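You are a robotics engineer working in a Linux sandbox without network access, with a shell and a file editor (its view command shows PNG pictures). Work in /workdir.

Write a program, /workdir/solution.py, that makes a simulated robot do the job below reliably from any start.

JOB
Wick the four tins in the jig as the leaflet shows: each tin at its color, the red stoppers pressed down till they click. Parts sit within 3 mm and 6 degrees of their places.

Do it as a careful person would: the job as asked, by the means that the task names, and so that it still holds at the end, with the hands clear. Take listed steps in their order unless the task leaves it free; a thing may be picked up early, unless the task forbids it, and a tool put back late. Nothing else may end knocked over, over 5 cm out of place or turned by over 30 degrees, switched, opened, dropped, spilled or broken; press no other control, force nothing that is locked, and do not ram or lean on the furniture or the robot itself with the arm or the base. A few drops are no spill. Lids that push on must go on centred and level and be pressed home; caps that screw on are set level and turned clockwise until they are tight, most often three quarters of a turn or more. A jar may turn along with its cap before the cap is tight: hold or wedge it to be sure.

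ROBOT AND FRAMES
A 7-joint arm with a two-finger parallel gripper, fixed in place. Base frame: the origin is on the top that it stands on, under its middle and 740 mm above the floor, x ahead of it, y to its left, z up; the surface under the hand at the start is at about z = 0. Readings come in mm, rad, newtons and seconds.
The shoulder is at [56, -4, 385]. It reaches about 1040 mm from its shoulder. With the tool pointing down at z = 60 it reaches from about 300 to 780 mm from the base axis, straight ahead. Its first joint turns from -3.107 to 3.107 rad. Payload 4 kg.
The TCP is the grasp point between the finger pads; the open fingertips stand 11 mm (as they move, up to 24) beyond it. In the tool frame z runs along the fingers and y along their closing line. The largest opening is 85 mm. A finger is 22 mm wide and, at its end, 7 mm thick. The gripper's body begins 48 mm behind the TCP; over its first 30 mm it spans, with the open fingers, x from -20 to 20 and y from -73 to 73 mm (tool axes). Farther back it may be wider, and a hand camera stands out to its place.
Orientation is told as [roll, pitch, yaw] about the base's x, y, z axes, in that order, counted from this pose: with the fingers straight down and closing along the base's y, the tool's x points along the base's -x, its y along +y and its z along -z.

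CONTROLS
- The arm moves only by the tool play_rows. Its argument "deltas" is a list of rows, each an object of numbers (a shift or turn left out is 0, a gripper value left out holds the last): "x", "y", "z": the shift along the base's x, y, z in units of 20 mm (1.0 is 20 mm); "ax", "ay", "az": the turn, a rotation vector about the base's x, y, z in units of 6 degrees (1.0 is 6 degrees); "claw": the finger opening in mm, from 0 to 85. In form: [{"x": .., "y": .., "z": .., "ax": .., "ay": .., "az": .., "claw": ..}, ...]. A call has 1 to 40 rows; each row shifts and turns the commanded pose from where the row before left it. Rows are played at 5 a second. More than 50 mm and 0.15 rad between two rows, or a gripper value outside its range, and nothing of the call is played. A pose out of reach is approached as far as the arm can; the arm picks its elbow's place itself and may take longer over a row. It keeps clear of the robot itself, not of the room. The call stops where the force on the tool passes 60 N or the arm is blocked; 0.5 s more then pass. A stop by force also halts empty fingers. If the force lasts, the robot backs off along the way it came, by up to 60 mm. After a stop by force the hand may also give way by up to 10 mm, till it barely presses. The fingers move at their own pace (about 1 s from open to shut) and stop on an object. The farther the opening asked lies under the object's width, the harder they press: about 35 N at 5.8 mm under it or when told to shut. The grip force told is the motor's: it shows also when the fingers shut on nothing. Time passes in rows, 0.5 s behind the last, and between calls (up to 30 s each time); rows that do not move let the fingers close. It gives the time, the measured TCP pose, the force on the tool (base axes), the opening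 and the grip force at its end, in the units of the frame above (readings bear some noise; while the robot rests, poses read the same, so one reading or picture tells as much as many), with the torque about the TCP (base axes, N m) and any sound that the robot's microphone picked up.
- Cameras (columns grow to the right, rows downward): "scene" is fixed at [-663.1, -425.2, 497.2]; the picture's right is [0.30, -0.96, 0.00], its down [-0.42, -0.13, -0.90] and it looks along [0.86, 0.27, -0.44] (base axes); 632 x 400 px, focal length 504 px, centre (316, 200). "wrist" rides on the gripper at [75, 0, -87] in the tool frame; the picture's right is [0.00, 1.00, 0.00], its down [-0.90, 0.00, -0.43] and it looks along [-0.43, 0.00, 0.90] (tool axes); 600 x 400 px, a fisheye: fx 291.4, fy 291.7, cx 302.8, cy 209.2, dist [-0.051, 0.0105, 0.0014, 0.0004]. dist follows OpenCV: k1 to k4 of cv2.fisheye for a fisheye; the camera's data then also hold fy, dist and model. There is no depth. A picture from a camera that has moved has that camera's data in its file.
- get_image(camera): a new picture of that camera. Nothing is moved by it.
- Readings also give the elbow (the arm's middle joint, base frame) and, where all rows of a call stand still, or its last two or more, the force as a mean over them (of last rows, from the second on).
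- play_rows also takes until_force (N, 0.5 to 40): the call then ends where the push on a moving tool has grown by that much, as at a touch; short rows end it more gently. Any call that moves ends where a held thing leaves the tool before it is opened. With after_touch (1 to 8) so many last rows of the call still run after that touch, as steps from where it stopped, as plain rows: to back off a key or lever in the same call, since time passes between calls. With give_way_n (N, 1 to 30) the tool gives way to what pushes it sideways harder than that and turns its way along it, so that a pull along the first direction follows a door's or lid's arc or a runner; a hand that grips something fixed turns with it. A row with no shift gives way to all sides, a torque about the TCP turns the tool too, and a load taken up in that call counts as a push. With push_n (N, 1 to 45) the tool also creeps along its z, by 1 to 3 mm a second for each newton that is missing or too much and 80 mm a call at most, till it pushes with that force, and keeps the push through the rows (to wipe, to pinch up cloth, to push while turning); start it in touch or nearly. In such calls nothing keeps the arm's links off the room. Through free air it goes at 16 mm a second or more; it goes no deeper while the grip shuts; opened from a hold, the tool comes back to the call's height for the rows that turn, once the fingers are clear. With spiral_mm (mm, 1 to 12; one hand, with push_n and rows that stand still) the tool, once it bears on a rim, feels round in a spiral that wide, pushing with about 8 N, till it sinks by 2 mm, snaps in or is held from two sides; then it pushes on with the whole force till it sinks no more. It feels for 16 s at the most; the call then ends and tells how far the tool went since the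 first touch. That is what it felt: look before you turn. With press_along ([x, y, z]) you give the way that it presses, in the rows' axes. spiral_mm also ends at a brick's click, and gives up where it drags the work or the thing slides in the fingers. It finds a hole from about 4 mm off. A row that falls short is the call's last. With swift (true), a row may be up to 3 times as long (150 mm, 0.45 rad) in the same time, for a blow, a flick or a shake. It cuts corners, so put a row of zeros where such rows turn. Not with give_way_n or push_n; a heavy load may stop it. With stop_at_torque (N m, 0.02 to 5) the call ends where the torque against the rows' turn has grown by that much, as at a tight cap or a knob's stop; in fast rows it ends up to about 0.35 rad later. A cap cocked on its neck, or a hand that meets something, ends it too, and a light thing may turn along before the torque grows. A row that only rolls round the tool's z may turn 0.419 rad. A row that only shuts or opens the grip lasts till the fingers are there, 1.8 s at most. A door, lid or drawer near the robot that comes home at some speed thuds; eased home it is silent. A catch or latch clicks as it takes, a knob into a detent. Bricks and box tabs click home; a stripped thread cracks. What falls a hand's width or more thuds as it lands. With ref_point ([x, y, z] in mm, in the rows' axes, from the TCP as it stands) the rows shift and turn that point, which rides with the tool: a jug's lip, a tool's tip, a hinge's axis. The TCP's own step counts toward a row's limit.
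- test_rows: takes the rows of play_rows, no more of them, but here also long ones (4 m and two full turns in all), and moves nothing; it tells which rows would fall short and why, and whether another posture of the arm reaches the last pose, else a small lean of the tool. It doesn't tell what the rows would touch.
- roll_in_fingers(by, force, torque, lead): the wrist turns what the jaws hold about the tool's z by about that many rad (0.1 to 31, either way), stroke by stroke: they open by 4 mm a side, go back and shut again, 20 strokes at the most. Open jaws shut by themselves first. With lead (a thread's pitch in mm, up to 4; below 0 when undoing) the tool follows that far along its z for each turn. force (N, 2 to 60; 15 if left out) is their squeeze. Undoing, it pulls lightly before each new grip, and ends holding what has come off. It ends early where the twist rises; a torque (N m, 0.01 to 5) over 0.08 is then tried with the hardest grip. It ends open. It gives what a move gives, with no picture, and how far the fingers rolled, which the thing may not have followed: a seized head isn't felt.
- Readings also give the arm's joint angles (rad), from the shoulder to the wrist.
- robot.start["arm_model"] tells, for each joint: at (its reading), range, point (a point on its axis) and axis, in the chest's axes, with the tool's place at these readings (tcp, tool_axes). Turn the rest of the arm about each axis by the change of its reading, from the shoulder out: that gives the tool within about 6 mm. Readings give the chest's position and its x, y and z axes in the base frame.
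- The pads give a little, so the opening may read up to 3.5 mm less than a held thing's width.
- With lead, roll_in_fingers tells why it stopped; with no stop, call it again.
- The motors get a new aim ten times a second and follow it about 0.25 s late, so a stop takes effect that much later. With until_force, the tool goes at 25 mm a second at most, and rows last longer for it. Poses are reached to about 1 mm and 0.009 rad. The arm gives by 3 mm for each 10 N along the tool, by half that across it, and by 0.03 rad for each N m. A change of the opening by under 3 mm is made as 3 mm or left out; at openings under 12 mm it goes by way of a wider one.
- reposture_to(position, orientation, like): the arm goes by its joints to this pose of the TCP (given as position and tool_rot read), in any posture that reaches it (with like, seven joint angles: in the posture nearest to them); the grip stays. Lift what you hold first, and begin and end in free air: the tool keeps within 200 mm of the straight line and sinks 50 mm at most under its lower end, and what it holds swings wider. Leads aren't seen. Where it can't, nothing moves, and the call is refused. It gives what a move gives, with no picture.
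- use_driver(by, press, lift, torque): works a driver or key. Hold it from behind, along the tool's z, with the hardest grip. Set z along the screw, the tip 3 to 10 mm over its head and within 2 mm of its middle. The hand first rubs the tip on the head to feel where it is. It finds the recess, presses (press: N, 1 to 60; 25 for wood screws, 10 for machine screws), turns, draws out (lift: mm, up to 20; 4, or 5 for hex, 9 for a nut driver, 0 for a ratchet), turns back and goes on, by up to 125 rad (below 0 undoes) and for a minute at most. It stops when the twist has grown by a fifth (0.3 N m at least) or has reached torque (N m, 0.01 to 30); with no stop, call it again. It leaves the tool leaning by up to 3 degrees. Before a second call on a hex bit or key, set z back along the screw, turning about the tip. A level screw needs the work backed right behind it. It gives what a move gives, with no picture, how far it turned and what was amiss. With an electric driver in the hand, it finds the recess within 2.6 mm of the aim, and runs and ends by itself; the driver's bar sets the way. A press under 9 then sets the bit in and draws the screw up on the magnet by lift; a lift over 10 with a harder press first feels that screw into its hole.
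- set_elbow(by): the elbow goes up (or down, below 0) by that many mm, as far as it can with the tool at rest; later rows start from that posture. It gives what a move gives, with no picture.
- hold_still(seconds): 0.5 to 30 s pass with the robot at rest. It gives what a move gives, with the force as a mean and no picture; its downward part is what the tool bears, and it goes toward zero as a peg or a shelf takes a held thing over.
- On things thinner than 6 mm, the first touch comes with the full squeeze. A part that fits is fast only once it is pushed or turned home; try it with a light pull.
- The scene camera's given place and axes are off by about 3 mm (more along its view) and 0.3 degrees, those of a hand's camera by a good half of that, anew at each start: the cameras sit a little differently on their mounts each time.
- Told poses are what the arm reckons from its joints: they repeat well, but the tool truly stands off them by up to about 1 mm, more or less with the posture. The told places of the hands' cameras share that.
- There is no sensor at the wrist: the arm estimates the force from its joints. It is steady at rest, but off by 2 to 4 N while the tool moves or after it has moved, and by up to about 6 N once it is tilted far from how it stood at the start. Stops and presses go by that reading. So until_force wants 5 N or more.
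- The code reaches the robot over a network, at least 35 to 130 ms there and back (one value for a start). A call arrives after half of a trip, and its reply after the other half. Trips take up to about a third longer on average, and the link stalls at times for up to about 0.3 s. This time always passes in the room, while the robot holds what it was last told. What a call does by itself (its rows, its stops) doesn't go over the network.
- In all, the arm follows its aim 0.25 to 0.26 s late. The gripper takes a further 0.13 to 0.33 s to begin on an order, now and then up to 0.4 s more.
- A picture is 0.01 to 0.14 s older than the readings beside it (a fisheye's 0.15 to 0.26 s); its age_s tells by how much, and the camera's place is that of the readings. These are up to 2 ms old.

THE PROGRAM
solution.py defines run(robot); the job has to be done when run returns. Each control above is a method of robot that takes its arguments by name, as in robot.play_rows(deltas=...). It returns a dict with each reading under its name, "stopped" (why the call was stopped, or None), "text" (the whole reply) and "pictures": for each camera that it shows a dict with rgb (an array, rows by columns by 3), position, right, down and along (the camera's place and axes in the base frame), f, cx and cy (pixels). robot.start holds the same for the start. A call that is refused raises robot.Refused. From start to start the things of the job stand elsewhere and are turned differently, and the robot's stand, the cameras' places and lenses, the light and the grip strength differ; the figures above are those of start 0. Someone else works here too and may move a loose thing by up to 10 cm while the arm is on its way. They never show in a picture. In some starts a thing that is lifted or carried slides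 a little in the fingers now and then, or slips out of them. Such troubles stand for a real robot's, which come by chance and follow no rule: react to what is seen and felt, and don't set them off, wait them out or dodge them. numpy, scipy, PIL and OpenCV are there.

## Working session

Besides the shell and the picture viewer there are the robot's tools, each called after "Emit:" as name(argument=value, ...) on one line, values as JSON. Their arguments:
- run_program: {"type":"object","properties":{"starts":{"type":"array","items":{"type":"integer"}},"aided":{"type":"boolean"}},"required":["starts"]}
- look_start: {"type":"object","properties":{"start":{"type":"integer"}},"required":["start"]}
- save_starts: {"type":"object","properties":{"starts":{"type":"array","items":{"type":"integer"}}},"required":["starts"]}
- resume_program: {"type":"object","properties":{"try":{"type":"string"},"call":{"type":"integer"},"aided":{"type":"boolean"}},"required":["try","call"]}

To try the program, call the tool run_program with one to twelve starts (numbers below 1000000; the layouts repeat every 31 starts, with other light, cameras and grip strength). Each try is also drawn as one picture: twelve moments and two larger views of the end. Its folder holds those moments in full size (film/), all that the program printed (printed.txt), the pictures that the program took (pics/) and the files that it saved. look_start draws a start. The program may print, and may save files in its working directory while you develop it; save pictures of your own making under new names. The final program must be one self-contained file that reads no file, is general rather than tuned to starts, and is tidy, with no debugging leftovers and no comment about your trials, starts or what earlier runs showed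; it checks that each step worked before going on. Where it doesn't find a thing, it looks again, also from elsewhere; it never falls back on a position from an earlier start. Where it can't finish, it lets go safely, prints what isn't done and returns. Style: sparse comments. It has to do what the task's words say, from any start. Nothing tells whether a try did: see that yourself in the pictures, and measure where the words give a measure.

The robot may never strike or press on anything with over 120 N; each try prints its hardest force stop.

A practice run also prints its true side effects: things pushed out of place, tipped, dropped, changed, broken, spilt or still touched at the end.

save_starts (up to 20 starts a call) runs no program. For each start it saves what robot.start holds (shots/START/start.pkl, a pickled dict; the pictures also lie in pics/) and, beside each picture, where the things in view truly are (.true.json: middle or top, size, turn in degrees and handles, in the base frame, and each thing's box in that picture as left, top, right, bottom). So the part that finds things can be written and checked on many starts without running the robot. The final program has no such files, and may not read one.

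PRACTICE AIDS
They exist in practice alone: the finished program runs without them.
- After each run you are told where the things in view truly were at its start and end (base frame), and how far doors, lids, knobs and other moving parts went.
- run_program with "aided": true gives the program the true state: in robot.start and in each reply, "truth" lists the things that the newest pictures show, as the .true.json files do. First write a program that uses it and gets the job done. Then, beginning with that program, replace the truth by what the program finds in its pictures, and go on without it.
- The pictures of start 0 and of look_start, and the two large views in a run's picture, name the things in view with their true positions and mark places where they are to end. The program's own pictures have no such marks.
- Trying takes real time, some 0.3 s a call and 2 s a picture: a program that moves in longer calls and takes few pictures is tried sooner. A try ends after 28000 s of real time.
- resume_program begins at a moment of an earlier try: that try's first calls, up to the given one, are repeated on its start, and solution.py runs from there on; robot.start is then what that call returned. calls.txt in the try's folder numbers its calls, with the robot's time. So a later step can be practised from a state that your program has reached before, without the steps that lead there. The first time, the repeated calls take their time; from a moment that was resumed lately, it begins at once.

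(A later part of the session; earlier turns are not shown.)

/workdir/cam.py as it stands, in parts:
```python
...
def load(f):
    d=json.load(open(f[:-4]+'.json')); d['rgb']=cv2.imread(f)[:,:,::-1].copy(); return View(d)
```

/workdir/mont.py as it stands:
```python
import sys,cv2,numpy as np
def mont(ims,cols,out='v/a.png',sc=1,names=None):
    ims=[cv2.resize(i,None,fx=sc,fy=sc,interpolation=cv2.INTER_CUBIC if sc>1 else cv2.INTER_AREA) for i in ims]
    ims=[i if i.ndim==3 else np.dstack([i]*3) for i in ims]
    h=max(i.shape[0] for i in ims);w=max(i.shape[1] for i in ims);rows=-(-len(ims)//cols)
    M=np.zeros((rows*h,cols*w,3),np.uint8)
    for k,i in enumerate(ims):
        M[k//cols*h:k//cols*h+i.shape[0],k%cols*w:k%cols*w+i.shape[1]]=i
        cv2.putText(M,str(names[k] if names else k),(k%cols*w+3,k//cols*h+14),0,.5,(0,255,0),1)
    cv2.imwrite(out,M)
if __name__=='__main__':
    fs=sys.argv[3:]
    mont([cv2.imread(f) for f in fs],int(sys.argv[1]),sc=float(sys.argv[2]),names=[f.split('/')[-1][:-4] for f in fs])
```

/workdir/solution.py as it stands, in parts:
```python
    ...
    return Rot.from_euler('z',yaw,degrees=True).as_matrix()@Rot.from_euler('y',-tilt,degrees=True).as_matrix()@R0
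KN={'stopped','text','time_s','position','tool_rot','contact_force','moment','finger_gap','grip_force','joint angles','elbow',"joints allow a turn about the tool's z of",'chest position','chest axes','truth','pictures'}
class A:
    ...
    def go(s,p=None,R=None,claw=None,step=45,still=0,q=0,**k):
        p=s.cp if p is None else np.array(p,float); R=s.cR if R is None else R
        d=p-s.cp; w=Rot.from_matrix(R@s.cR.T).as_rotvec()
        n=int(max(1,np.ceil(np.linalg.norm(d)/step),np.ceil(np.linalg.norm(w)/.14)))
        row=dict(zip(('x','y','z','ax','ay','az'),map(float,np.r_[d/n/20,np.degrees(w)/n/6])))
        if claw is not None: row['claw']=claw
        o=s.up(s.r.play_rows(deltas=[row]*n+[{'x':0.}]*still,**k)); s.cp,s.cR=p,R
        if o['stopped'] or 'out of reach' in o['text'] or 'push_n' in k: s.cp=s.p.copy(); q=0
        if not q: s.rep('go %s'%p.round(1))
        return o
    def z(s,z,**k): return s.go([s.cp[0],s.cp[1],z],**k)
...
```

```bash
cd /workdir; D=$(ls -d runs/* | tail -1); cat $D/printed.txt | cut -c1-330; python3 - $D <<'E'
import sys,glob,cv2
from mont import mont
mont([cv2.imread(f)[110:330,190:410] for f in sorted(glob.glob(sys.argv[1]+'/pics/*wrist.png'))[1:]],8,sc=1.1)
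E
```

```text
  pic 0 [('blue tin', [331.0, 122.0, 21.0], 0, -77.0, [0.0, 42.0])]
claw 55 [330.8 121.4  42.2] F [-0.7, 0.2, 0.6] gap 58.1 20.1  {'mean force': [-0.41, 0.33, 0.61]}
  pic 1 [('blue tin', [330.0, 122.0, 129.0], 0, -77.0, [108.0, 150.0])]
go [ 111.9 -289.1   68. ] [ 111.7 -290.2   68.5] F [0.3, 0.2, -0.8] gap 58.1 20.0  
  pic 2 [('blue tin', [112.0, -290.0, 47.0], 0, -52.0, [26.0, 68.0])]
go [ 111.9 -289.1   44. ] [ 112.2 -289.4   50. ] F [-0.1, 1.1, 0.1] gap 58.1 19.4 stopped in row 12: the force on the tool changed by as much as was asked; the commanded pose now lies on the row's line, as far along as the tool got {'stopped in row 12': "the force on the tool changed by as much as was asked; the commanded pose n
  pic 3 [('blue tin', [112.0, -289.0, 29.0], 0, -53.0, [8.0, 50.0])]
claw 70 [ 112.2 -289.4   49.9] F [-0.3, 0.9, -0.2] gap 70.3 0.1  {'mean force': [-0.21, 0.91, -0.19]}
  pic 4 [('blue tin', [112.0, -289.0, 29.0], 0, -53.0, [8.0, 50.0])]
  pic 5 [('waxed wick', [187.0, -335.0, 37.0], 0, 69.0, [0.0, 74.0])]
claw 0 [ 187.1 -334.4   85.1] F [-2.2, -0.5, 1.1] gap 2.2 28.8  {'mean force': [-2.14, -0.64, 1.12]}
  pic 6 [('waxed wick', [187.0, -335.0, 37.0], 0, 69.0, [0.0, 74.0])]
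  pic 7 [('waxed wick', [187.0, -336.0, 112.0], 0, 68.0, [75.0, 149.0])]
  pic 8 [('blue tin', [112.0, -289.0, 29.0], 0, -53.0, [8.0, 50.0]), ('waxed wick', [112.0, -289.0, 112.0], 0, 68.0, [75.0, 149.0])]
go [ 111.9 -289.1  102. ] [ 112.5 -289.3  102.1] F [-0.8, 0.3, 0.6] gap 2.2 29.4  
  pic 9 [('blue tin', [112.0, -289.0, 29.0], 0, -53.0, [8.0, 50.0]), ('waxed wick', [112.0, -290.0, 54.0], 0, 68.0, [17.0, 91.0])]
go [ 111.9 -289.1   88. ] [ 112.2 -289.5   97.2] F [-1.5, -0.1, 1.5] gap 2.2 29.1 stopped in row 7: the force on the tool changed by as much as was asked; the commanded pose now lies on the row's line, as far along as the tool got {'stopped in row 7': "the force on the tool changed by as much as was asked; the commanded pose now
  pic 10 [('blue tin', [112.0, -289.0, 29.0], 0, -53.0, [8.0, 50.0]), ('waxed wick', [112.0, -290.0, 49.0], 0, 68.0, [12.0, 86.0])]
claw 20 [ 112.2 -289.4   97.1] F [-1.5, -0.1, 0.8] gap 20.0 0.1  {'mean force': [-1.57, -0.03, 0.95]}
  pic 11 [('blue tin', [112.0, -289.0, 29.0], 0, -53.0, [8.0, 50.0]), ('waxed wick', [112.0, -290.0, 49.0], 0, 68.0, [12.0, 86.0])]
  pic 12 [('blue tin', [112.0, -289.0, 29.0], 0, -53.0, [8.0, 50.0]), ('waxed wick', [112.0, -290.0, 49.0], 0, 68.0, [12.0, 86.0])]
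go [ -60. -350.   15.] [ -59.9 -349.5   24.1] F [0.0, 0.0, 0.9] gap 20.0 0.1 stopped in row 10: the force on the tool changed by as much as was asked; the commanded pose now lies on the row's line, as far along as the tool got {'stopped in row 10': "the force on the tool changed by as much as was asked; the commanded pose now li
go [ -59.9 -349.5   24.1] [ -59.8 -349.5   24.1] F [0.0, 0.2, 0.7] gap 20.0 0.1  {'mean force': [-0.05, -0.05, 0.65]}
go [ -59.9 -349.5   40. ] [ -60.5 -349.5   40.3] F [-0.1, 0.1, 0.2] gap 20.0 0.0  
  pic 13 [('wick bar', [-109.0, -412.0, 6.0], 0, 122.0, [0.0, 12.0])]
claw 11 [-109.5 -411.9   27.6] F [-0.5, 0.7, -0.8] gap 15.9 27.8  {'mean force': [-0.66, 0.62, -0.53]}
  pic 14 [('wick bar', [-109.0, -413.0, 129.0], 0, 122.0, [123.0, 135.0])]
go [  91.9 -309.1  115. ] [  92.  -308.8  113.9] F [0.2, 0.2, 1.2] gap 15.9 27.9  
  pic 15 [('blue tin', [112.0, -289.0, 29.0], 0, -53.0, [8.0, 50.0]), ('waxed wick', [112.0, -290.0, 49.0], 0, 68.0, [12.0, 86.0]), ('wick bar', [92.0, -309.0, 93.0], 0, 135.0, [86.0, 99.0])]
go [ 111.9 -289.1  115. ] [ 111.5 -289.   115.2] F [-0.9, 0.2, -0.4] gap 15.9 27.9  
  pic 16 [('blue tin', [112.0, -289.0, 29.0], 0, -53.0, [8.0, 50.0]), ('waxed wick', [112.0, -290.0, 49.0], 0, 68.0, [12.0, 86.0]), ('wick bar', [111.0, -289.0, 93.0], 0, 135.0, [87.0, 99.0])]
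go [ 111.9 -289.1  100. ] [ 111.5 -289.2   99.8] F [0.4, 1.1, 0.7] gap 15.9 27.6  
  pic 17 [('blue tin', [112.0, -289.0, 29.0], 0, -53.0, [8.0, 50.0]), ('waxed wick', [112.0, -290.0, 49.0], 0, 68.0, [12.0, 86.0]), ('wick bar', [112.0, -290.0, 78.0], 0, 135.0, [72.0, 84.0])]
go [ 111.9 -289.1   65. ] [ 111.  -288.4   72.4] F [-0.9, 0.4, 1.8] gap 15.9 27.6 stopped in row 16: the force on the tool changed by as much as was asked; the commanded pose now lies on the row's line, as far along as the tool got {'stopped in row 16': "the force on the tool changed by as much as was asked; the commanded pose n
  pic 18 [('blue tin', [112.0, -289.0, 29.0], 0, -53.0, [8.0, 50.0]), ('waxed wick', [112.0, -289.0, 49.0], 0, 68.0, [12.0, 86.0]), ('wick bar', [111.0, -289.0, 51.0], 0, 135.0, [45.0, 57.0])]
claw 30 [ 111.  -288.5   72.3] F [-1.1, 0.1, 1.4] gap 30.3 0.1  {'mean force': [-0.95, 0.29, 1.34]}
  pic 19 [('blue tin', [112.0, -289.0, 29.0], 0, -53.0, [8.0, 50.0]), ('waxed wick', [112.0, -289.0, 49.0], 0, 68.0, [12.0, 86.0]), ('wick bar', [111.0, -289.0, 51.0], 0, 135.0, [45.0, 57.0])]
  pic 20 [('blue tin', [112.0, -289.0, 29.0], 0, -53.0, [8.0, 50.0]), ('waxed wick', [112.0, -289.0, 49.0], 0, 68.0, [12.0, 86.0]), ('wick bar', [111.0, -289.0, 51.0], 0, 135.0, [45.0, 57.0])]
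  pic 21 [('red wick stopper', [54.0, -372.0, 7.0], 0, -135.0, [0.0, 13.0])]
claw 0 [  54.8 -372.5   27.6] F [-0.7, -0.3, 0.9] gap 14.1 35.0  {'mean force': [-0.7, -0.43, 0.92]}
  pic 22 [('red wick stopper', [54.0, -372.0, 129.0], 1, -135.0, [122.0, 136.0])]
go [ 111.9 -289.1  118. ] [ 111.7 -290.   118.4] F [-0.9, 0.7, 1.2] gap 14.1 34.7  
  pic 23 [('blue tin', [112.0, -289.0, 29.0], 0, -53.0, [8.0, 50.0]), ('waxed wick', [112.0, -289.0, 49.0], 0, 68.0, [12.0, 86.0]), ('wick bar', [111.0, -289.0, 51.0], 0, 135.0, [45.0, 57.0]), ('red wick stopper', [111.0, -289.0, 97.0], 1, -135.0, [91.0, 104.0])]
go [ 111.9 -289.1  100. ] [ 112.4 -290.    99.4] F [0.0, 0.0, -0.6] gap 15.9 34.1  
  pic 24 [('blue tin', [112.0, -289.0, 29.0], 0, -53.0, [8.0, 50.0]), ('waxed wick', [112.0, -289.0, 49.0], 1, 68.0, [12.0, 86.0]), ('wick bar', [111.0, -289.0, 51.0], 0, 135.0, [45.0, 57.0]), ('red wick stopper', [111.0, -289.0, 79.0], 1, -135.0, [72.0, 86.0])]
go [ 111.9 -289.1   70. ] [ 112.1 -289.9   84.9] F [-0.6, 0.2, -0.4] gap 15.9 34.2 stopped in row 11: the force on the tool changed by as much as was asked; the commanded pose now lies on the row's line, as far along as the tool got {'heard': 'snap', 'stopped in row 11': "the force on the tool changed by as much as was asked; th
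  pic 25 [('blue tin', [112.0, -289.0, 29.0], 0, -53.0, [8.0, 50.0]), ('waxed wick', [111.0, -289.0, 49.0], 1, 68.0, [12.0, 86.0]), ('wick bar', [111.0, -289.0, 51.0], 0, 135.0, [45.0, 57.0]), ('red wick stopper', [111.0, -289.0, 64.0], 1, -135.0, [57.0, 70.0])]
go [ 112.1 -289.9   70. ] [ 112.7 -290.3   80.3] F [-0.1, 0.7, 4.3] gap 15.9 34.9 stopped in row 15: the force on the tool changed by as much as was asked; the commanded pose now lies on the row's line, as far along as the tool got {'stopped in row 15': "the force on the tool changed by as much as was asked; the commanded pose n
  pic 26 [('blue tin', [112.0, -289.0, 29.0], 0, -53.0, [8.0, 50.0]), ('waxed wick', [112.0, -290.0, 49.0], 0, 68.0, [12.0, 86.0]), ('wick bar', [111.0, -289.0, 51.0], 0, 135.0, [45.0, 57.0]), ('red wick stopper', [112.0, -290.0, 63.0], 0, -135.0, [57.0, 70.0])]
claw 30 [ 112.7 -290.3   80.3] F [-0.8, 0.2, 0.7] gap 30.0 0.1  {'mean force': [-0.8, 0.12, 1.2]}
  pic 27 [('blue tin', [112.0, -289.0, 29.0], 0, -53.0, [8.0, 50.0]), ('waxed wick', [112.0, -290.0, 49.0], 0, 68.0, [12.0, 86.0]), ('wick bar', [111.0, -289.0, 51.0], 0, 135.0, [45.0, 57.0]), ('red wick stopper', [112.0, -290.0, 64.0], 0, -135.0, [57.0, 70.0])]
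go [ 112.7 -290.3  150. ] [ 112.1 -290.   150.2] F [-0.8, -0.5, -1.1] gap 30.0 0.0  
  pic 28 [('blue tin', [112.0, -289.0, 29.0], 0, -53.0, [8.0, 50.0]), ('waxed wick', [112.0, -290.0, 49.0], 0, 68.0, [12.0, 86.0]), ('wick bar', [111.0, -289.0, 51.0], 0, 135.0, [45.0, 57.0]), ('red wick stopper', [112.0, -290.0, 64.0], 0, -135.0, [57.0, 70.0])]
```

View /workdir/v/a.png

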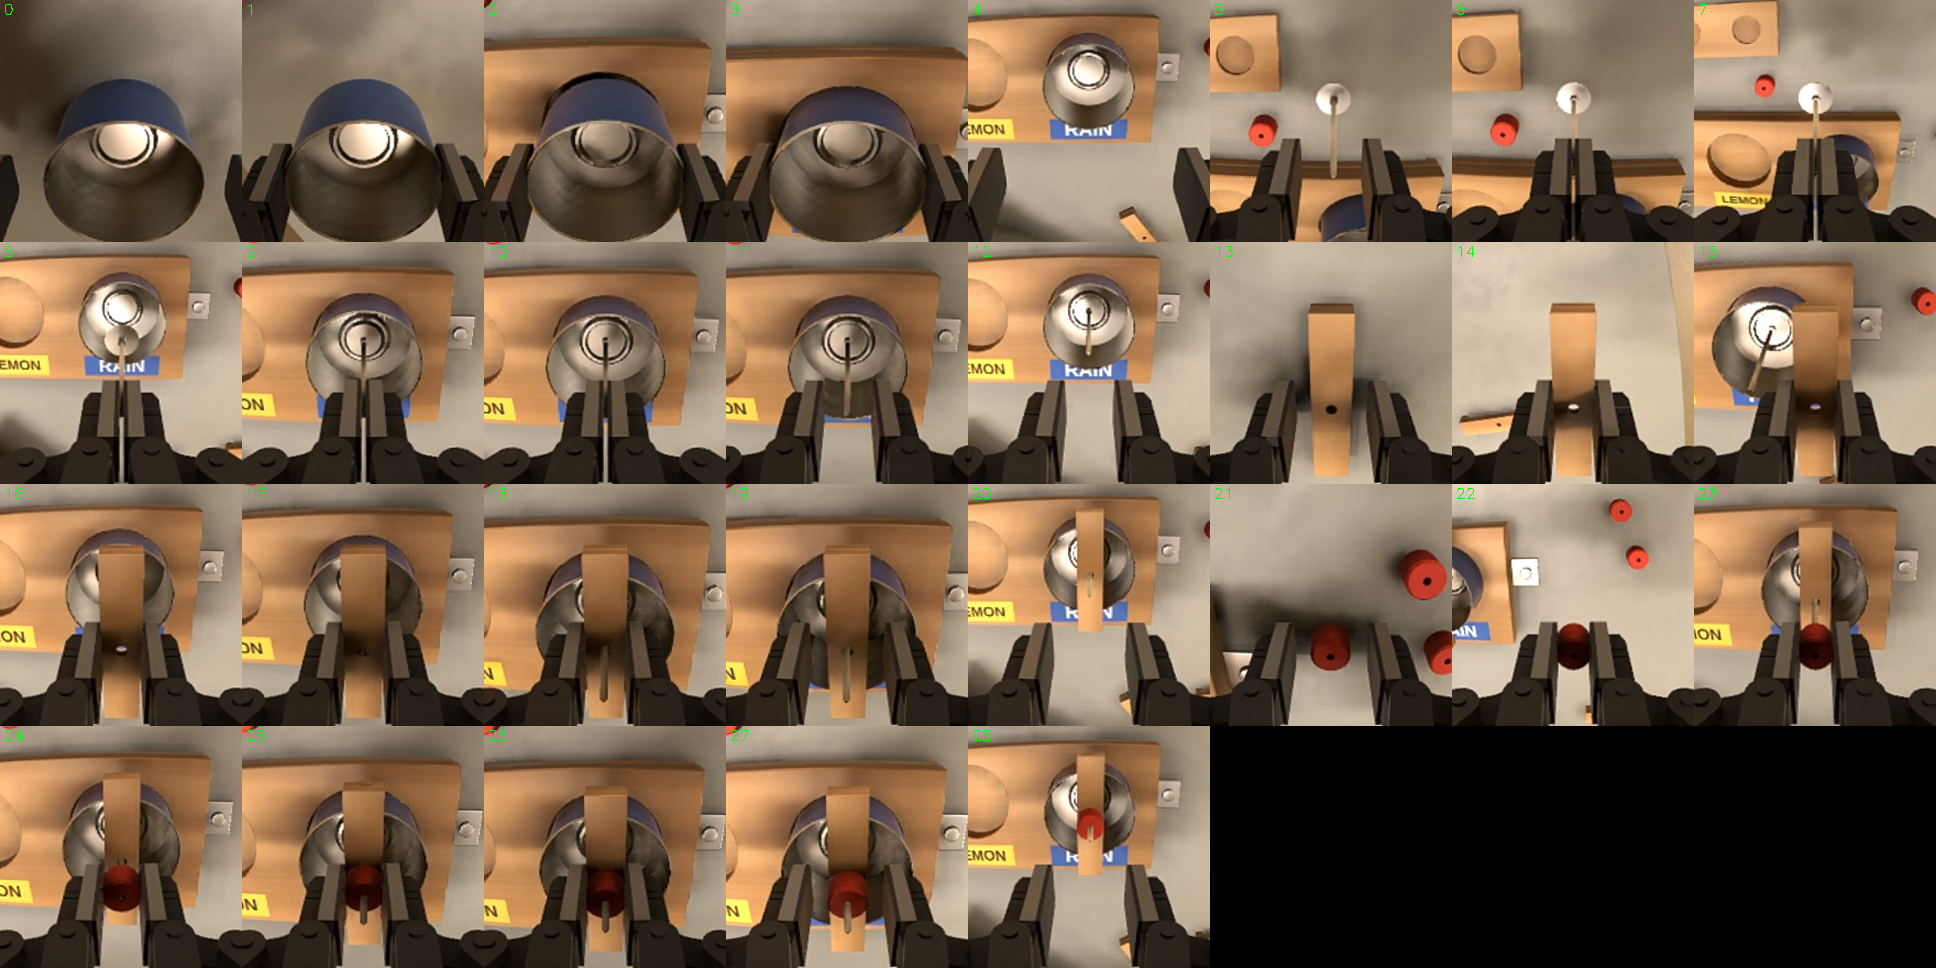

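```bash
cd /workdir
mkdir -p src; cat > src/a_head.py <<'E'
"""Wick four candle tins: tins into the jig, then wicks, bars and stoppers."""
import itertools
from dataclasses import dataclass, field, replace

import cv2
import numpy as np
from scipy import ndimage
from scipy.optimize import least_squares, linear_sum_assignment
from scipy.spatial.transform import Rotation

# Lengths are in mm and angles in degrees.
UP = np.array([0.0, 0.0, 1.0])
JIG_TOP, JIG_SIZE, JIG_SHIFT = 20.0, (370.0, 100.0), 8.0
POCKET_X, POCKET_R, POCKET_FLOOR = (-135.0, -45.0, 45.0, 135.0), 30.05, 8.0
LABEL_Y, LABEL_SIZE = 45.3, (60.0, 18.0)
SIZE = {"tin": (58.4, 58.4, 42.0), "wick": (20.0, 20.0, 74.0),
        "bar": (80.0, 16.0, 12.0), "stopper": (16.0, 16.0, 13.0)}
SEAT_Z = {"tin": 8.0, "wick": 12.0, "bar": 45.0, "stopper": 57.0}
HUES = {"blue": 222.0, "yellow": 48.0, "pink": 338.0, "teal": 172.0}
LEAFLET_SIZE, LEAFLET_LEAN = (420.0, 297.0), 55.0
WRIST_TO_TCP = 309.5


class Trouble(Exception):
    """A step did not go as planned."""


def unit(v):
    return v / (np.linalg.norm(v, axis=-1, keepdims=True) + 1e-12)


def wrap(angle, period=360.0):
    return (angle + period / 2) % period - period / 2


def bearing(v):
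    return np.degrees(np.arctan2(v[1], v[0]))


def apart(a, b):
    return float(np.hypot(a[0] - b[0], a[1] - b[1]))


def at_height(p, z):
    return np.array([p[0], p[1], z], float)


def turn(axis, angle):
    return Rotation.from_rotvec(np.asarray(axis, float) * angle, degrees=True).as_matrix()


def circle(n):
    a = np.arange(n) * 2 * np.pi / n
    return np.c_[np.cos(a), np.sin(a), np.zeros(n)]


def rectangle(size, step, inset=0.0):
    """Points along a level rectangle's sides, and their outward normals."""
    points, normals = [], []
    for k, sign in itertools.product((0, 1), (-1, 1)):
        half = size[1 - k] / 2 - inset
        side = np.zeros((max(3, int(2 * half / step) + 1), 3))
        side[:, k] = sign * size[k] / 2
        side[:, 1 - k] = np.linspace(-half, half, len(side))
        points.append(side)
        normals.append(np.tile(sign * np.eye(3)[k], (len(side), 1)))
    return np.vstack(points), np.vstack(normals)


@dataclass(eq=False)
class Thing:
    """A rigid thing; its origin is the middle of its underside."""
    kind: str
    foot: np.ndarray
    axes: np.ndarray = field(default_factory=lambda: np.eye(3))
    colour: str = ""

    def world(self, local):
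        return np.asarray(local, float) @ self.axes.T + self.foot

    def local(self, world):
        return (np.asarray(world, float) - self.foot) @ self.axes

    @property
    def middle(self):
        return self.world(UP * SIZE[self.kind][2] / 2)

    @property
    def yaw(self):
        return bearing(self.axes[:, 0])

    @property
    def lean(self):
        return np.degrees(np.arccos(np.clip(self.axes[2, 2], -1, 1)))


E
cat > src/b_view.py <<'E'
class View:
    """A picture of the wrist camera, with the mount's error taken out."""

    def __init__(self, picture, gap, mount):
        self.rgb = picture["rgb"].astype(np.float32)
        self.focal = np.array([picture["f"], picture["fy"]])
        self.centre = np.array([picture["cx"], picture["cy"]])
        self.lens = np.r_[np.asarray(picture["dist"], float)[::-1], 1.0]
        self.told_eye = np.array(picture["position"], float)
        told = np.array([picture["right"], picture["down"], picture["along"]], float)
        self.told_axes = Rotation.from_matrix(told).as_matrix()
        self.remount(mount)
        self.clear = self._unhidden(gap)
        self._read_colours()

    def remount(self, mount):
        self.eye = self.told_eye + mount[:3] @ self.told_axes
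        self.axes = Rotation.from_rotvec(-mount[3:] / 1000).as_matrix() @ self.told_axes

    def _image_of(self, q):
        r = np.hypot(q[..., 0], q[..., 1]) + 1e-9
        angle = np.arctan2(r, q[..., 2])
        scale = angle * np.polyval(self.lens, angle ** 2) / r
        return q[..., :2] * scale[..., None] * self.focal + self.centre

    def pixel(self, points):
        return self._image_of((np.asarray(points, float) - self.eye) @ self.axes.T)

    def point(self, pixels, z):
        """Where the rays through these pixels come down to height z."""
        m = (np.asarray(pixels, float) - self.centre) / self.focal
        angle = seen = np.linalg.norm(m, axis=-1, keepdims=True) + 1e-9
        for _ in range(6):
            angle = seen / np.polyval(self.lens, angle ** 2)
        ray = np.concatenate([m * np.sin(angle) / seen, np.cos(angle)], -1) @ self.axes
        return self.eye + ray * (z - self.eye[2]) / np.minimum(ray[..., 2:], -1e-3)

    @staticmethod
    def sample(image, pixels):
        grid = pixels.reshape(len(pixels), -1, 2).astype(np.float32)
        values = cv2.remap(image, grid, None, cv2.INTER_LINEAR)
        return values.reshape(pixels.shape[:-1] + image.shape[2:])

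    def sees(self, points):
        return self.sample(self.clear, self.pixel(np.atleast_2d(points))) > 0.99

    def _unhidden(self, gap):
        mask = np.zeros(self.rgb.shape[:2], np.uint8)
        cv2.circle(mask, tuple(int(c) for c in self.centre), int(1.02 * self.focal[0]), 1, -1)
        grid = np.array(list(itertools.product((-1, 0, 1), repeat=3)))
        for middle, half in finger_boxes(gap):
            corners = self._image_of((middle + grid * half - CAMERA_AT) @ CAMERA_AXES.T)
            cv2.fillConvexPoly(mask, cv2.convexHull(corners.round().astype(np.int32)), 0)
        return cv2.erode(mask, np.ones((7, 7)), borderValue=0).astype(np.float32)

    def _read_colours(self):
        """Hue and saturation, balanced so that the table is grey."""
        soft = cv2.GaussianBlur(self.rgb, (0, 0), 0.6)
        top, low = soft.max(2), soft.min(2)
        pale = (self.clear > 0) & (top < 245) & (low > 30) & (low > 0.6 * top)
        cast = np.ones(3)
        if pale.sum() > 2000:
            cast = np.median(soft[pale] / soft[pale].mean(1, keepdims=True), axis=0)
        burnt = np.clip((low - 200) / 50, 0, 1)[..., None]
        self.balanced = (soft / (cast + (1 - cast) * burnt)).astype(np.float32)
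        self.hue, self.sat, self.val = cv2.split(cv2.cvtColor(self.balanced, cv2.COLOR_RGB2HSV))

    def tinted(self, hue, spread, least_sat):
        return ((abs(wrap(self.hue - hue)) < spread) & (self.sat > least_sat)
                & (self.sat * self.val > 9) & (self.clear > 0))

    def wood(self):
        return self.tinted(38, 25, 0.2)

    def edges(self, points, normals, along, reach, polarity=None):
        """The strongest colour step near each point of an outline.

        Gives the pixels, the outline's normals in the picture, and which are usable."""
        start = self.pixel(points)
        tangent = unit(self.pixel(points + 0.1 * along) - start)
        normal = tangent[:, ::-1] * [1, -1]
        normal *= np.sign(((self.pixel(points + 0.1 * normals) - start) * normal).sum(1))[:, None]
        offsets = np.arange(-reach - 0.75, reach + 0.76, 0.25)
        line = start[:, None] + normal[:, None] * offsets[:, None]
        profile = sum(self.sample(self.rgb, line + k * tangent[:, None]) for k in (-1, 0, 1)) / 3
        step = profile[:, 6:] - profile[:, :-6]
        size = np.linalg.norm(step, axis=2) if polarity is None else step @ np.asarray(polarity)
        size = ndimage.gaussian_filter1d(size, 1.5, axis=1, mode="nearest")
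        best = size.argmax(1)
        good = (best > 0) & (best < size.shape[1] - 1) & (size.max(1) > 7)
        good &= self.sample(self.clear, line).min(1) > 0.5
        return start + normal * offsets[3:-3][best, None], normal, good


def blobs(mask, least_area):
    """The pixels (column, row) of each connected patch."""
    count, labels, stats, _ = cv2.connectedComponentsWithStats(mask.astype(np.uint8))
    for k in range(1, count):
        x, y, w, h, area = stats[k]
        if area >= least_area:
            yield np.argwhere(labels[y:y + h, x:x + w] == k)[:, ::-1] + [x, y]


def bounding_box(points):
    """Middle, length, width and bearing of the least rectangle round level points."""
    (x, y), (a, b), angle = cv2.minAreaRect(points[:, :2].astype(np.float32))
    return np.array([x, y, 0.0]), max(a, b), min(a, b), angle if a >= b else angle + 90


def misfit(view, points, found):
    pixels, normals, good = found
    return ((view.pixel(points[good]) - pixels[good]) * normals[good]).sum(1)


def robust_fit(residuals, start):
    return least_squares(residuals, start, loss="cauchy", f_scale=0.6, max_nfev=25).x


E
cat > src/c_jig.py <<'E'
def jig_outlines():
    """Points, normals and colour polarity of the labels, pocket rims and top edge."""
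    label, label_normals = rectangle(LABEL_SIZE, 4, inset=3)
    edge, edge_normals = rectangle(JIG_SIZE, 8, inset=5)
    ring = circle(36)
    return [(np.vstack([label + [x, LABEL_Y, JIG_TOP] for x in POCKET_X]),
             np.tile(label_normals, (4, 1)), None),
            (np.vstack([ring * POCKET_R + [x, 0, JIG_TOP] for x in POCKET_X]),
             np.tile(ring, (4, 1)), (0.6, 0.6, 0.6)),
            (edge + [0, JIG_SHIFT, JIG_TOP], edge_normals, (-1.2, 0.0, 0.8))]


JIG_OUTLINES = jig_outlines()
JIG_POINTS = np.vstack([outline[0] for outline in JIG_OUTLINES])


def jig_at(x, y, yaw):
    return Thing("jig", np.array([x, y, 0.0]), turn(UP, yaw))


def jig_edges(view, jig, reach):
    found = [view.edges(jig.world(points), normals @ jig.axes.T,
                        np.cross(UP, normals) @ jig.axes.T, reach, polarity)
             for points, normals, polarity in JIG_OUTLINES]
    return [np.concatenate(part) for part in zip(*found)]


def label_costs(view, jig):
    """How far each label's hue (rows) is from each tin colour (columns)."""
    border = rectangle((LABEL_SIZE[0] - 5, LABEL_SIZE[1] - 4), 2)[0]
    costs = np.full((4, 4), np.nan)
    for k, x in enumerate(POCKET_X):
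        points = jig.world(border + [x, LABEL_Y, JIG_TOP])
        seen = view.sees(points)
        if seen.mean() > 0.5:
            colour = np.median(view.sample(view.balanced, view.pixel(points[seen])), axis=0)
            hue = cv2.cvtColor(colour[None, None], cv2.COLOR_RGB2HSV)[0, 0, 0]
            costs[k] = abs(wrap(hue - np.array(list(HUES.values()))))
    return costs


def find_jig(view):
    """Try each label-shaped patch as each of the labels, and keep the best fit."""
    wood = view.wood().astype(np.float32)
    board = np.array([[x, y, JIG_TOP] for x in range(-175, 176, 10) for y in (-34, -10, 14)])
    best, best_score = None, 0.42
    for name in ("blue", "teal"):
        mask = cv2.morphologyEx(view.tinted(HUES[name], 28, 0.15).astype(np.uint8),
                                cv2.MORPH_CLOSE, np.ones((5, 5)))
        for pixels in blobs(mask, 80):
            middle, length, width, angle = bounding_box(view.point(pixels, JIG_TOP))
            if not (50 < length < 70 and 11 < width < 26):
                continue
            for yaw, x in itertools.product((angle, angle + 180), POCKET_X):
                pose = np.r_[(middle - turn(UP, yaw) @ [x, LABEL_Y, 0])[:2], yaw]
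                points = jig_at(*pose).world(board)
                seen = view.sees(points)
                if seen.mean() < 0.9 or view.sample(wood, view.pixel(points[seen])).mean() < 0.6:
                    continue
                for reach in (9, 6, 4, 2.5):
                    found = jig_edges(view, jig_at(*pose), reach)
                    pose = robust_fit(lambda p: misfit(view, jig_at(*p).world(JIG_POINTS), found), pose)
                jig = jig_at(*pose)
                score = (abs(misfit(view, jig.world(JIG_POINTS), found)) < 1).sum() / len(JIG_POINTS)
                costs = np.nan_to_num(label_costs(view, jig), nan=99)
                if score > best_score and costs[linear_sum_assignment(costs)].max() < 50:
                    best, best_score = jig, score
    return best


def calibrate(views, jig):
    """Fit the jig's place and the camera's mount to views from several sides."""
    def residuals(x):
        points = jig_at(*x[6:]).world(JIG_POINTS)
        for view in views:
            view.remount(x[:6])
        return np.concatenate([misfit(v, points, f) for v, f in zip(views, found)] + [x[:6] * 0.1])

    x = np.r_[np.zeros(6), jig.foot[:2], jig.yaw]
    for reach in (7, 4, 2.5, 1.5):
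        found = [jig_edges(view, jig_at(*x[6:]), reach) for view in views]
        x = robust_fit(residuals, x)
        error = np.median(abs(residuals(x)))
    return jig_at(*x[6:]), x[:6], error


E
cat > src/f_hand.py <<'E'
CAMERA_AT = np.array([74.7, 0.0, -87.5])
CAMERA_AXES = np.array([[0.0, 1.0, 0.0], [-0.9026, 0.0, -0.4305], [-0.4305, 0.0, 0.9026]])


def tip_depth(gap):
    """How far the fingertips stand beyond the TCP at this opening."""
    return np.sqrt(57.15 ** 2 - (gap / 2 - 6.0) ** 2) - 33.0


def box(xs, ys, zs):
    spans = np.array([xs, ys, zs], float)
    return spans.mean(1), abs(spans[:, 1] - spans[:, 0]) / 2


def finger_boxes(gap):
    """Middles and half sizes, in the tool frame, of the fingers and their links."""
    g, tip = gap / 2, tip_depth(gap)
    boxes = [box((-20, 20), (-38, 38), (-80, -48))]
    for s in (-1, 1):
        boxes += [box((-11, 11), (s * g, s * (g + 7.5)), (tip - 38, tip)),
                  box((-8, 8), (s * (g + 6), s * (g + 15)), (tip - 38, tip - 9)),
                  box((-19, 19), (s * (g + 2), s * (g + 22)), (tip - 58, tip - 38)),
                  box((-14, 14), (s * (g + 15), s * (g + 34)), (tip - 58, tip - 37)),
                  box((-19, 19), (s * g * 0.45, s * (g * 0.3 + 62)), (-80, tip - 56))]
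    return boxes


def hand_boxes(gap):
    return finger_boxes(gap) + [box((-40, 40), (-65, 65), (-110, -70)),
                                box((-47, 47), (-47, 47), (-330, -110)),
                                box((35, 108), (-24, 24), (-135, -76)),
                                box((-68, -35), (-26, 26), (-140, -70)),
                                box((35, 78), (-48, 48), (-185, -145))]


E
cat > src/g_arm.py <<'E'
@dataclass(eq=False)
class Pose:
    """A tool pose; with a positive tilt the wrist leans to the camera's side."""
    tcp: np.ndarray
    yaw: float
    tilt: float = 0.0

    @property
    def axes(self):
        return turn(UP, self.yaw) @ turn((0, 1, 0), -self.tilt) @ np.diag([-1.0, 1.0, -1.0])

    @property
    def wrist(self):
        return self.tcp - WRIST_TO_TCP * self.axes[:, 2]

    def moved(self, shift):
        return replace(self, tcp=self.tcp + shift)

    def at_height(self, z):
        return replace(self, tcp=at_height(self.tcp, z))


class Arm:
    NEAREST, FARTHEST, TWIST_MARGIN = 252.0, 718.0, 18.0

    def __init__(self, robot):
        self.robot = robot
        model, chest = robot.start["arm_model"], np.array(robot.start["chest position"])
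        self.shoulder = at_height(chest + model["point"][0], chest[2])
        self.mount = np.zeros(6)
        self.sounds = []
        self._read(robot.start)
        self._aim_here()

    def _read(self, reply):
        self.tcp = np.array(reply["position"], float)
        self.axes = Rotation.from_euler("xyz", reply["tool_rot"]).as_matrix() * [-1, 1, -1]
        self.gap = reply["finger_gap"]
        self.last_joint = np.degrees(reply["joint angles"][-1])
        if reply.get("heard"):
            self.sounds.append(str(reply["heard"]))

    def _aim_here(self):
        yaw = bearing(self.axes[:, 1]) - 90
        self.aim = Pose(self.tcp, yaw, np.degrees(np.arctan2(-self.axes[2, 0], -self.axes[2, 2])))
        self.aim_axes = self.axes

    def twist(self, pose):
        """The hand's yaw against the arm's plane; the last joint ends near 0 and 360."""
        return (pose.yaw - bearing(pose.wrist - self.shoulder)) % 360

    def present_twist(self):
        return self.last_joint + 180 + wrap(self.twist(self.aim) - self.last_joint - 180)

    def reaches(self, pose):
        wrist = pose.wrist
        return (apart(wrist, self.shoulder) >= self.NEAREST
                and np.linalg.norm(wrist - self.shoulder) <= self.FARTHEST
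                and abs(self.twist(pose) - 180) <= 180 - self.TWIST_MARGIN)

    def within_reach(self, pose):
        out = pose.wrist - self.shoulder
        radius = np.hypot(out[0], out[1])
        limit = np.sqrt(self.FARTHEST ** 2 - out[2] ** 2)
        return pose.moved(at_height(out, 0) * (np.clip(radius, self.NEAREST + 1, limit - 1) / radius - 1))

    def route(self, goal, height):
        """Poses of a level way to above the goal, round the base and within the wrist's range."""
        start = self.aim
        swing = wrap(bearing(goal.wrist - self.shoulder) - bearing(start.wrist - self.shoulder))
        spin = self.twist(goal) - self.present_twist() + swing
        count = int(max(apart(start.tcp, goal.tcp) / 40, np.hypot(spin, goal.tilt - start.tilt) / 8)) + 1
        poses = [Pose(at_height(start.tcp + s * (goal.tcp - start.tcp), height), start.yaw + s * spin,
                      start.tilt + s * (goal.tilt - start.tilt)) for s in np.linspace(0, 1, count + 1)]
        return [poses[0], *map(self.within_reach, poses[1:-1]), poses[-1]]

    def follow(self, poses, step=45.0, claw=None, **options):
        """Go through the poses; gives the reason if the arm stopped on the way."""
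        rows, tcp, axes = [], self.aim.tcp, self.aim_axes
        for pose in poses:
            shift = pose.tcp - tcp
            spin = Rotation.from_matrix(pose.axes @ axes.T).as_rotvec(degrees=True)
            count = int(max(np.linalg.norm(shift) / step, np.linalg.norm(spin) / 8.4)) + 1
            row = dict(zip(("x", "y", "z", "ax", "ay", "az"), (np.r_[shift / 20, spin / 6] / count).tolist()))
            rows += [row if claw is None else dict(row, claw=float(claw))] * count
            tcp, axes = pose.tcp, pose.axes
        for first in range(0, len(rows), 40):
            reply = self.robot.play_rows(deltas=rows[first:first + 40], **options)
            self._read(reply)
            if reply["stopped"] or "out of reach" in reply["text"]:
                self._aim_here()
                return reply["stopped"] or "out of reach"
        self.aim, self.aim_axes = poses[-1], axes
        return None

    def move(self, *poses, **options):
        stop = self.follow(poses, **options)
        if stop:
            raise Trouble(f"the arm stopped ({stop})")

    def set_claw(self, opening):
        self._read(self.robot.play_rows(deltas=[{"claw": float(opening)}]))

    def look(self):
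        self._read(self.robot.hold_still(seconds=0.5))
        return View(self.robot.get_image(camera="wrist")["pictures"]["wrist"], self.gap, self.mount)


E
cat > dev.py <<'E'


import pickle as _pk
class _Log:
    def __init__(s, robot):
        s._r = robot; s.start = robot.start; s.Refused = robot.Refused; s.n = 0
        s._f = open('log.pkl', 'wb'); s._put('start', {}, robot.start)
    def _put(s, name, k, o):
        o = dict(o); o['pictures'] = {c: {a: b for a, b in p.items() if a != 'rgb'} for c, p in o.get('pictures', {}).items()}
        _pk.dump((name, k, o), s._f); s._f.flush()
        if o.get('truth') is not None: s.truth = o['truth']
    def __getattr__(s, name):
        if name == 'truth': return None
        def f(**k):
            o = getattr(s._r, name)(**k); s.n += 1; s._put(name, k, o); return o
        return f
_run = run
def run(robot):
    global _L
    _L = _Log(robot)
    _run(_L)
E
cat > build.py <<'E'
import glob,sys,re
src=''.join(open(f).read() for f in sorted(glob.glob('src/*.py')))
open('lib.py','w').write(src)
if sys.argv[1:]==['final']:
    open('solution.py','w').write(''.join(l for l in src.splitlines(True) if not l.rstrip().endswith('#DBG')).rstrip()+'\n')
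elif sys.argv[1:]!=['lib']:
    open('solution.py','w').write(src+''.join(open(f).read() for f in sys.argv[1:])+open('dev.py').read())
E
python3 build.py lib; cat > m.py <<'E'
from lib import *; import pickle,time; from mont import mont; import cam
ims=[]
for i in range(31):
    s=pickle.load(open(f'shots/{i}/start.pkl','rb'));t=time.time()
    v=View(s['pictures']['wrist'],85,np.zeros(6)); j=find_jig(v)
    if j: print(i,j.foot.round(),round(j.yaw,1),np.diag(label_costs(v,j)).round(),round(time.time()-t,2),[round(apart(j.world([x,0,0]),(60,0))) for x in POCKET_X])
S=pickle.load(open('runs/003_start0/shots.pkl','rb'))
for k,g in((13,85),(-12,60),(-8,25),(-2,0)):
    v=View(S[k]['pictures']['wrist'],g,np.zeros(6)); im=(255*(v.rgb[:,:,::-1]/255)**.6).astype(np.uint8).copy(); im[cv2.Canny((v.clear*255).astype(np.uint8),50,100)>0]=(0,255,0); ims.append(im)
for k,g in((8,85),(14,85),(-11,60),(-5,16),(-1,0)):
    s=S[k];v=cam.View(s['pictures']['scene']);c=v.px(s['p']-s['R'][:,2]*80).astype(int)
    im=cv2.resize((255*(v.rgb[c[1]-100:c[1]+100,c[0]-150:c[0]+150,::-1]/255)**.6).astype(np.uint8),None,fx=2,fy=2,interpolation=cv2.INTER_CUBIC)
    for m,h in hand_boxes(g):
        q=(v.px((m+h*np.array(list(itertools.product((-1,1),repeat=3))))@s['R'].T+s['p'])-c+[150,100])*2
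        if k!=-1: cv2.polylines(im,[cv2.convexHull(q.astype(np.int32))],True,(0,255,0))
    ims.append(im)
mont(ims,3)
sc=cam.load('shots/0/pics/000_scene.png');w=cam.load('runs/003_start0/pics/016_wrist.png')
f=lambda x,y:np.array([x/4+220,y/4+40])
a,b=sc.at(f(593,541),0),sc.at(f(1120,864),0);print(a,b,apart(a,b))
for p,q in((a,f(820,88)),(b,f(1466,253))):
    d=sc.ray(q);n=unit(b-a);t=sc.o+d*((p-sc.o)@n)/(d@n);print(t,apart(t,p),np.linalg.norm(t-p))
for z in(70,80,90,100,110): print(z,sc.at(np.array([[288,192],[240,250],[50,215],[127,171],[240,268],[288,208],[84,212]]),z)[:,:2].round().tolist(),w.at(np.array([[256,78],[258,96]]),z)[:,:2].round().tolist())
print(sc.at(np.array([[140,285],[190,300],[240,291],[259,272]]),0).round())
E
python3 m.py
```

```text
2 [279. 312.   0.] 90.0 [ 0. 18.  7.  3.] 0.12 [281, 345, 418, 497]
3 [483. 152.   0.] 45.0 [154.  70. 160.  48.] 0.07 [332, 409, 490, 574]
4 [280. 311.   0.] 90.1 [ 7. 21.  1.  5.] 0.14 [282, 345, 418, 497]
5 [230. 210.   0.] 89.9 [ 7. 17. 42. 13.] 0.12 [185, 237, 306, 384]
7 [281. 311.   0.] 90.1 [ 4. 10.  6.  9.] 0.12 [283, 346, 419, 498]
9 [283. 360.   0.] 90.1 [10.  4. 12.  1.] 0.12 [316, 385, 462, 542]
14 [232. 360.   0.] 89.9 [13.  3. 11.  3.] 0.12 [283, 359, 440, 524]
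15 [281. 310.   0.] 89.8 [ 9. 12. 10.  6.] 0.12 [282, 345, 418, 497]
16 [284. 262.   0.] 90.0 [ 9.  6. 10. 12.] 0.11 [257, 312, 380, 456]
18 [421.  90.   0.] 44.8 [12. 13.  4. 13.] 0.1 [265, 334, 411, 493]
22 [280. 119.   0.] 90.0 [ 15. 179.  92. 121.] 0.14 [220, 232, 274, 336]
24 [286. 359.   0.] 90.0 [9. 3. 7. 9.] 0.12 [318, 387, 463, 543]
26 [282. 260.   0.] 90.0 [12.  5.  8.  4.] 0.14 [255, 309, 378, 453]
30 [285. 309.   0.] 90.1 [ 2. 23.  1.  8.] 0.1 [285, 347, 420, 498]Traceback (most recent call last):
  File "/workdir/m.py", line 9, in <module>
    v=View(S[k]['pictures']['wrist'],g,np.zeros(6)); im=(255*(v.rgb[:,:,::-1]/255)**.6).astype(np.uint8).copy(); im[cv2.Canny((v.clear*255).astype(np.uint8),50,100)>0]=(0,255,0); ims.append(im)
           ~~~~~~~~~~~~~~~~^^^^^^^^^
KeyError: 'wrist'
```

View /workdir/v/a.png

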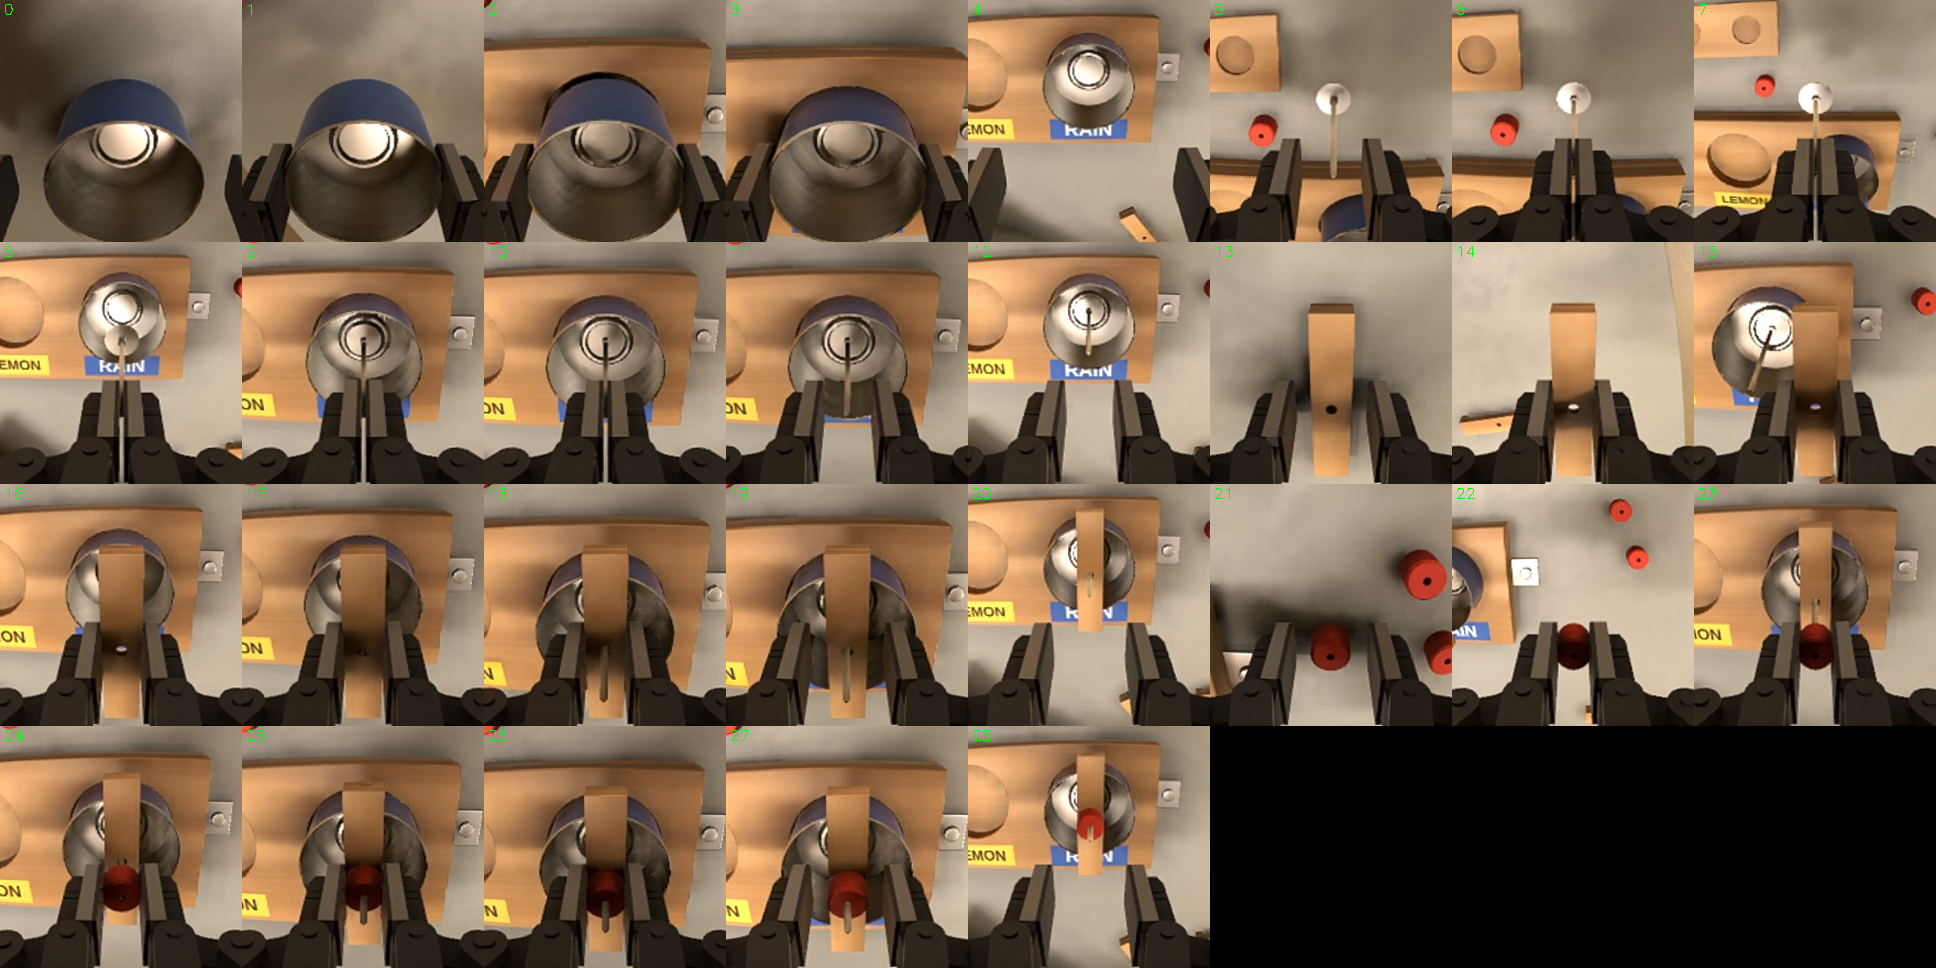

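```bash
cd /workdir; python3 - <<'E'
s=open('src/c_jig.py').read()
s=s.replace("""                seen = view.sees(points)
                if seen.mean() < 0.9 or view.sample(wood, view.pixel(points[seen])).mean() < 0.6:
                    continue
""","""                quarters = view.sample(wood, view.pixel(points)).reshape(4, -1).mean(1)
                if view.sees(points).mean() < 0.9 or quarters.min() < 0.55:
                    continue
""")
open('src/c_jig.py','w').write(s)
E
python3 build.py lib; sed -i 's/((13,85),(-12/((11,85),(-12/; s/((8,85),(14,85)/((7,85),(13,85)/; s/for i in range(31):/for i in (3,22,2):/' m.py; python3 m.py
```

```text
2 [279. 312.   0.] 90.0 [ 0. 18.  7.  3.] 0.08 [281, 345, 418, 497]
[ 466.5498718  -209.91071874    0.        ] [ 1.76436601e+02 -5.14884214e+02 -5.68434189e-14] 420.92106470581894
[ 573.80426093 -311.93899997  260.98282083] 148.03132829934324 300.0421752491731
[ 283.85013309 -617.06388376  262.90426951] 148.25097503439173 301.82280650589286
70 [[179.0, -106.0], [-46.0, -107.0], [-39.0, 271.0], [175.0, 263.0], [-92.0, -129.0], [114.0, -130.0], [-11.0, 220.0]] [[105.0, -117.0], [118.0, -130.0]]
80 [[159.0, -113.0], [-60.0, -114.0], [-54.0, 255.0], [156.0, 247.0], [-106.0, -136.0], [96.0, -137.0], [-26.0, 205.0]] [[109.0, -120.0], [122.0, -132.0]]
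90 [[140.0, -121.0], [-75.0, -122.0], [-68.0, 238.0], [136.0, 231.0], [-119.0, -142.0], [78.0, -144.0], [-42.0, 190.0]] [[113.0, -122.0], [126.0, -133.0]]
100 [[120.0, -128.0], [-89.0, -129.0], [-83.0, 222.0], [117.0, 215.0], [-133.0, -149.0], [60.0, -150.0], [-57.0, 175.0]] [[118.0, -125.0], [130.0, -135.0]]
110 [[100.0, -136.0], [-104.0, -137.0], [-97.0, 206.0], [97.0, 199.0], [-146.0, -156.0], [41.0, -157.0], [-72.0, 160.0]] [[122.0, -127.0], [134.0, -137.0]]
[[ -94.   57.    0.]
 [-105.  -42.    0.]
 [ -60. -108.   -0.]
 [  -0. -117.    0.]]
```

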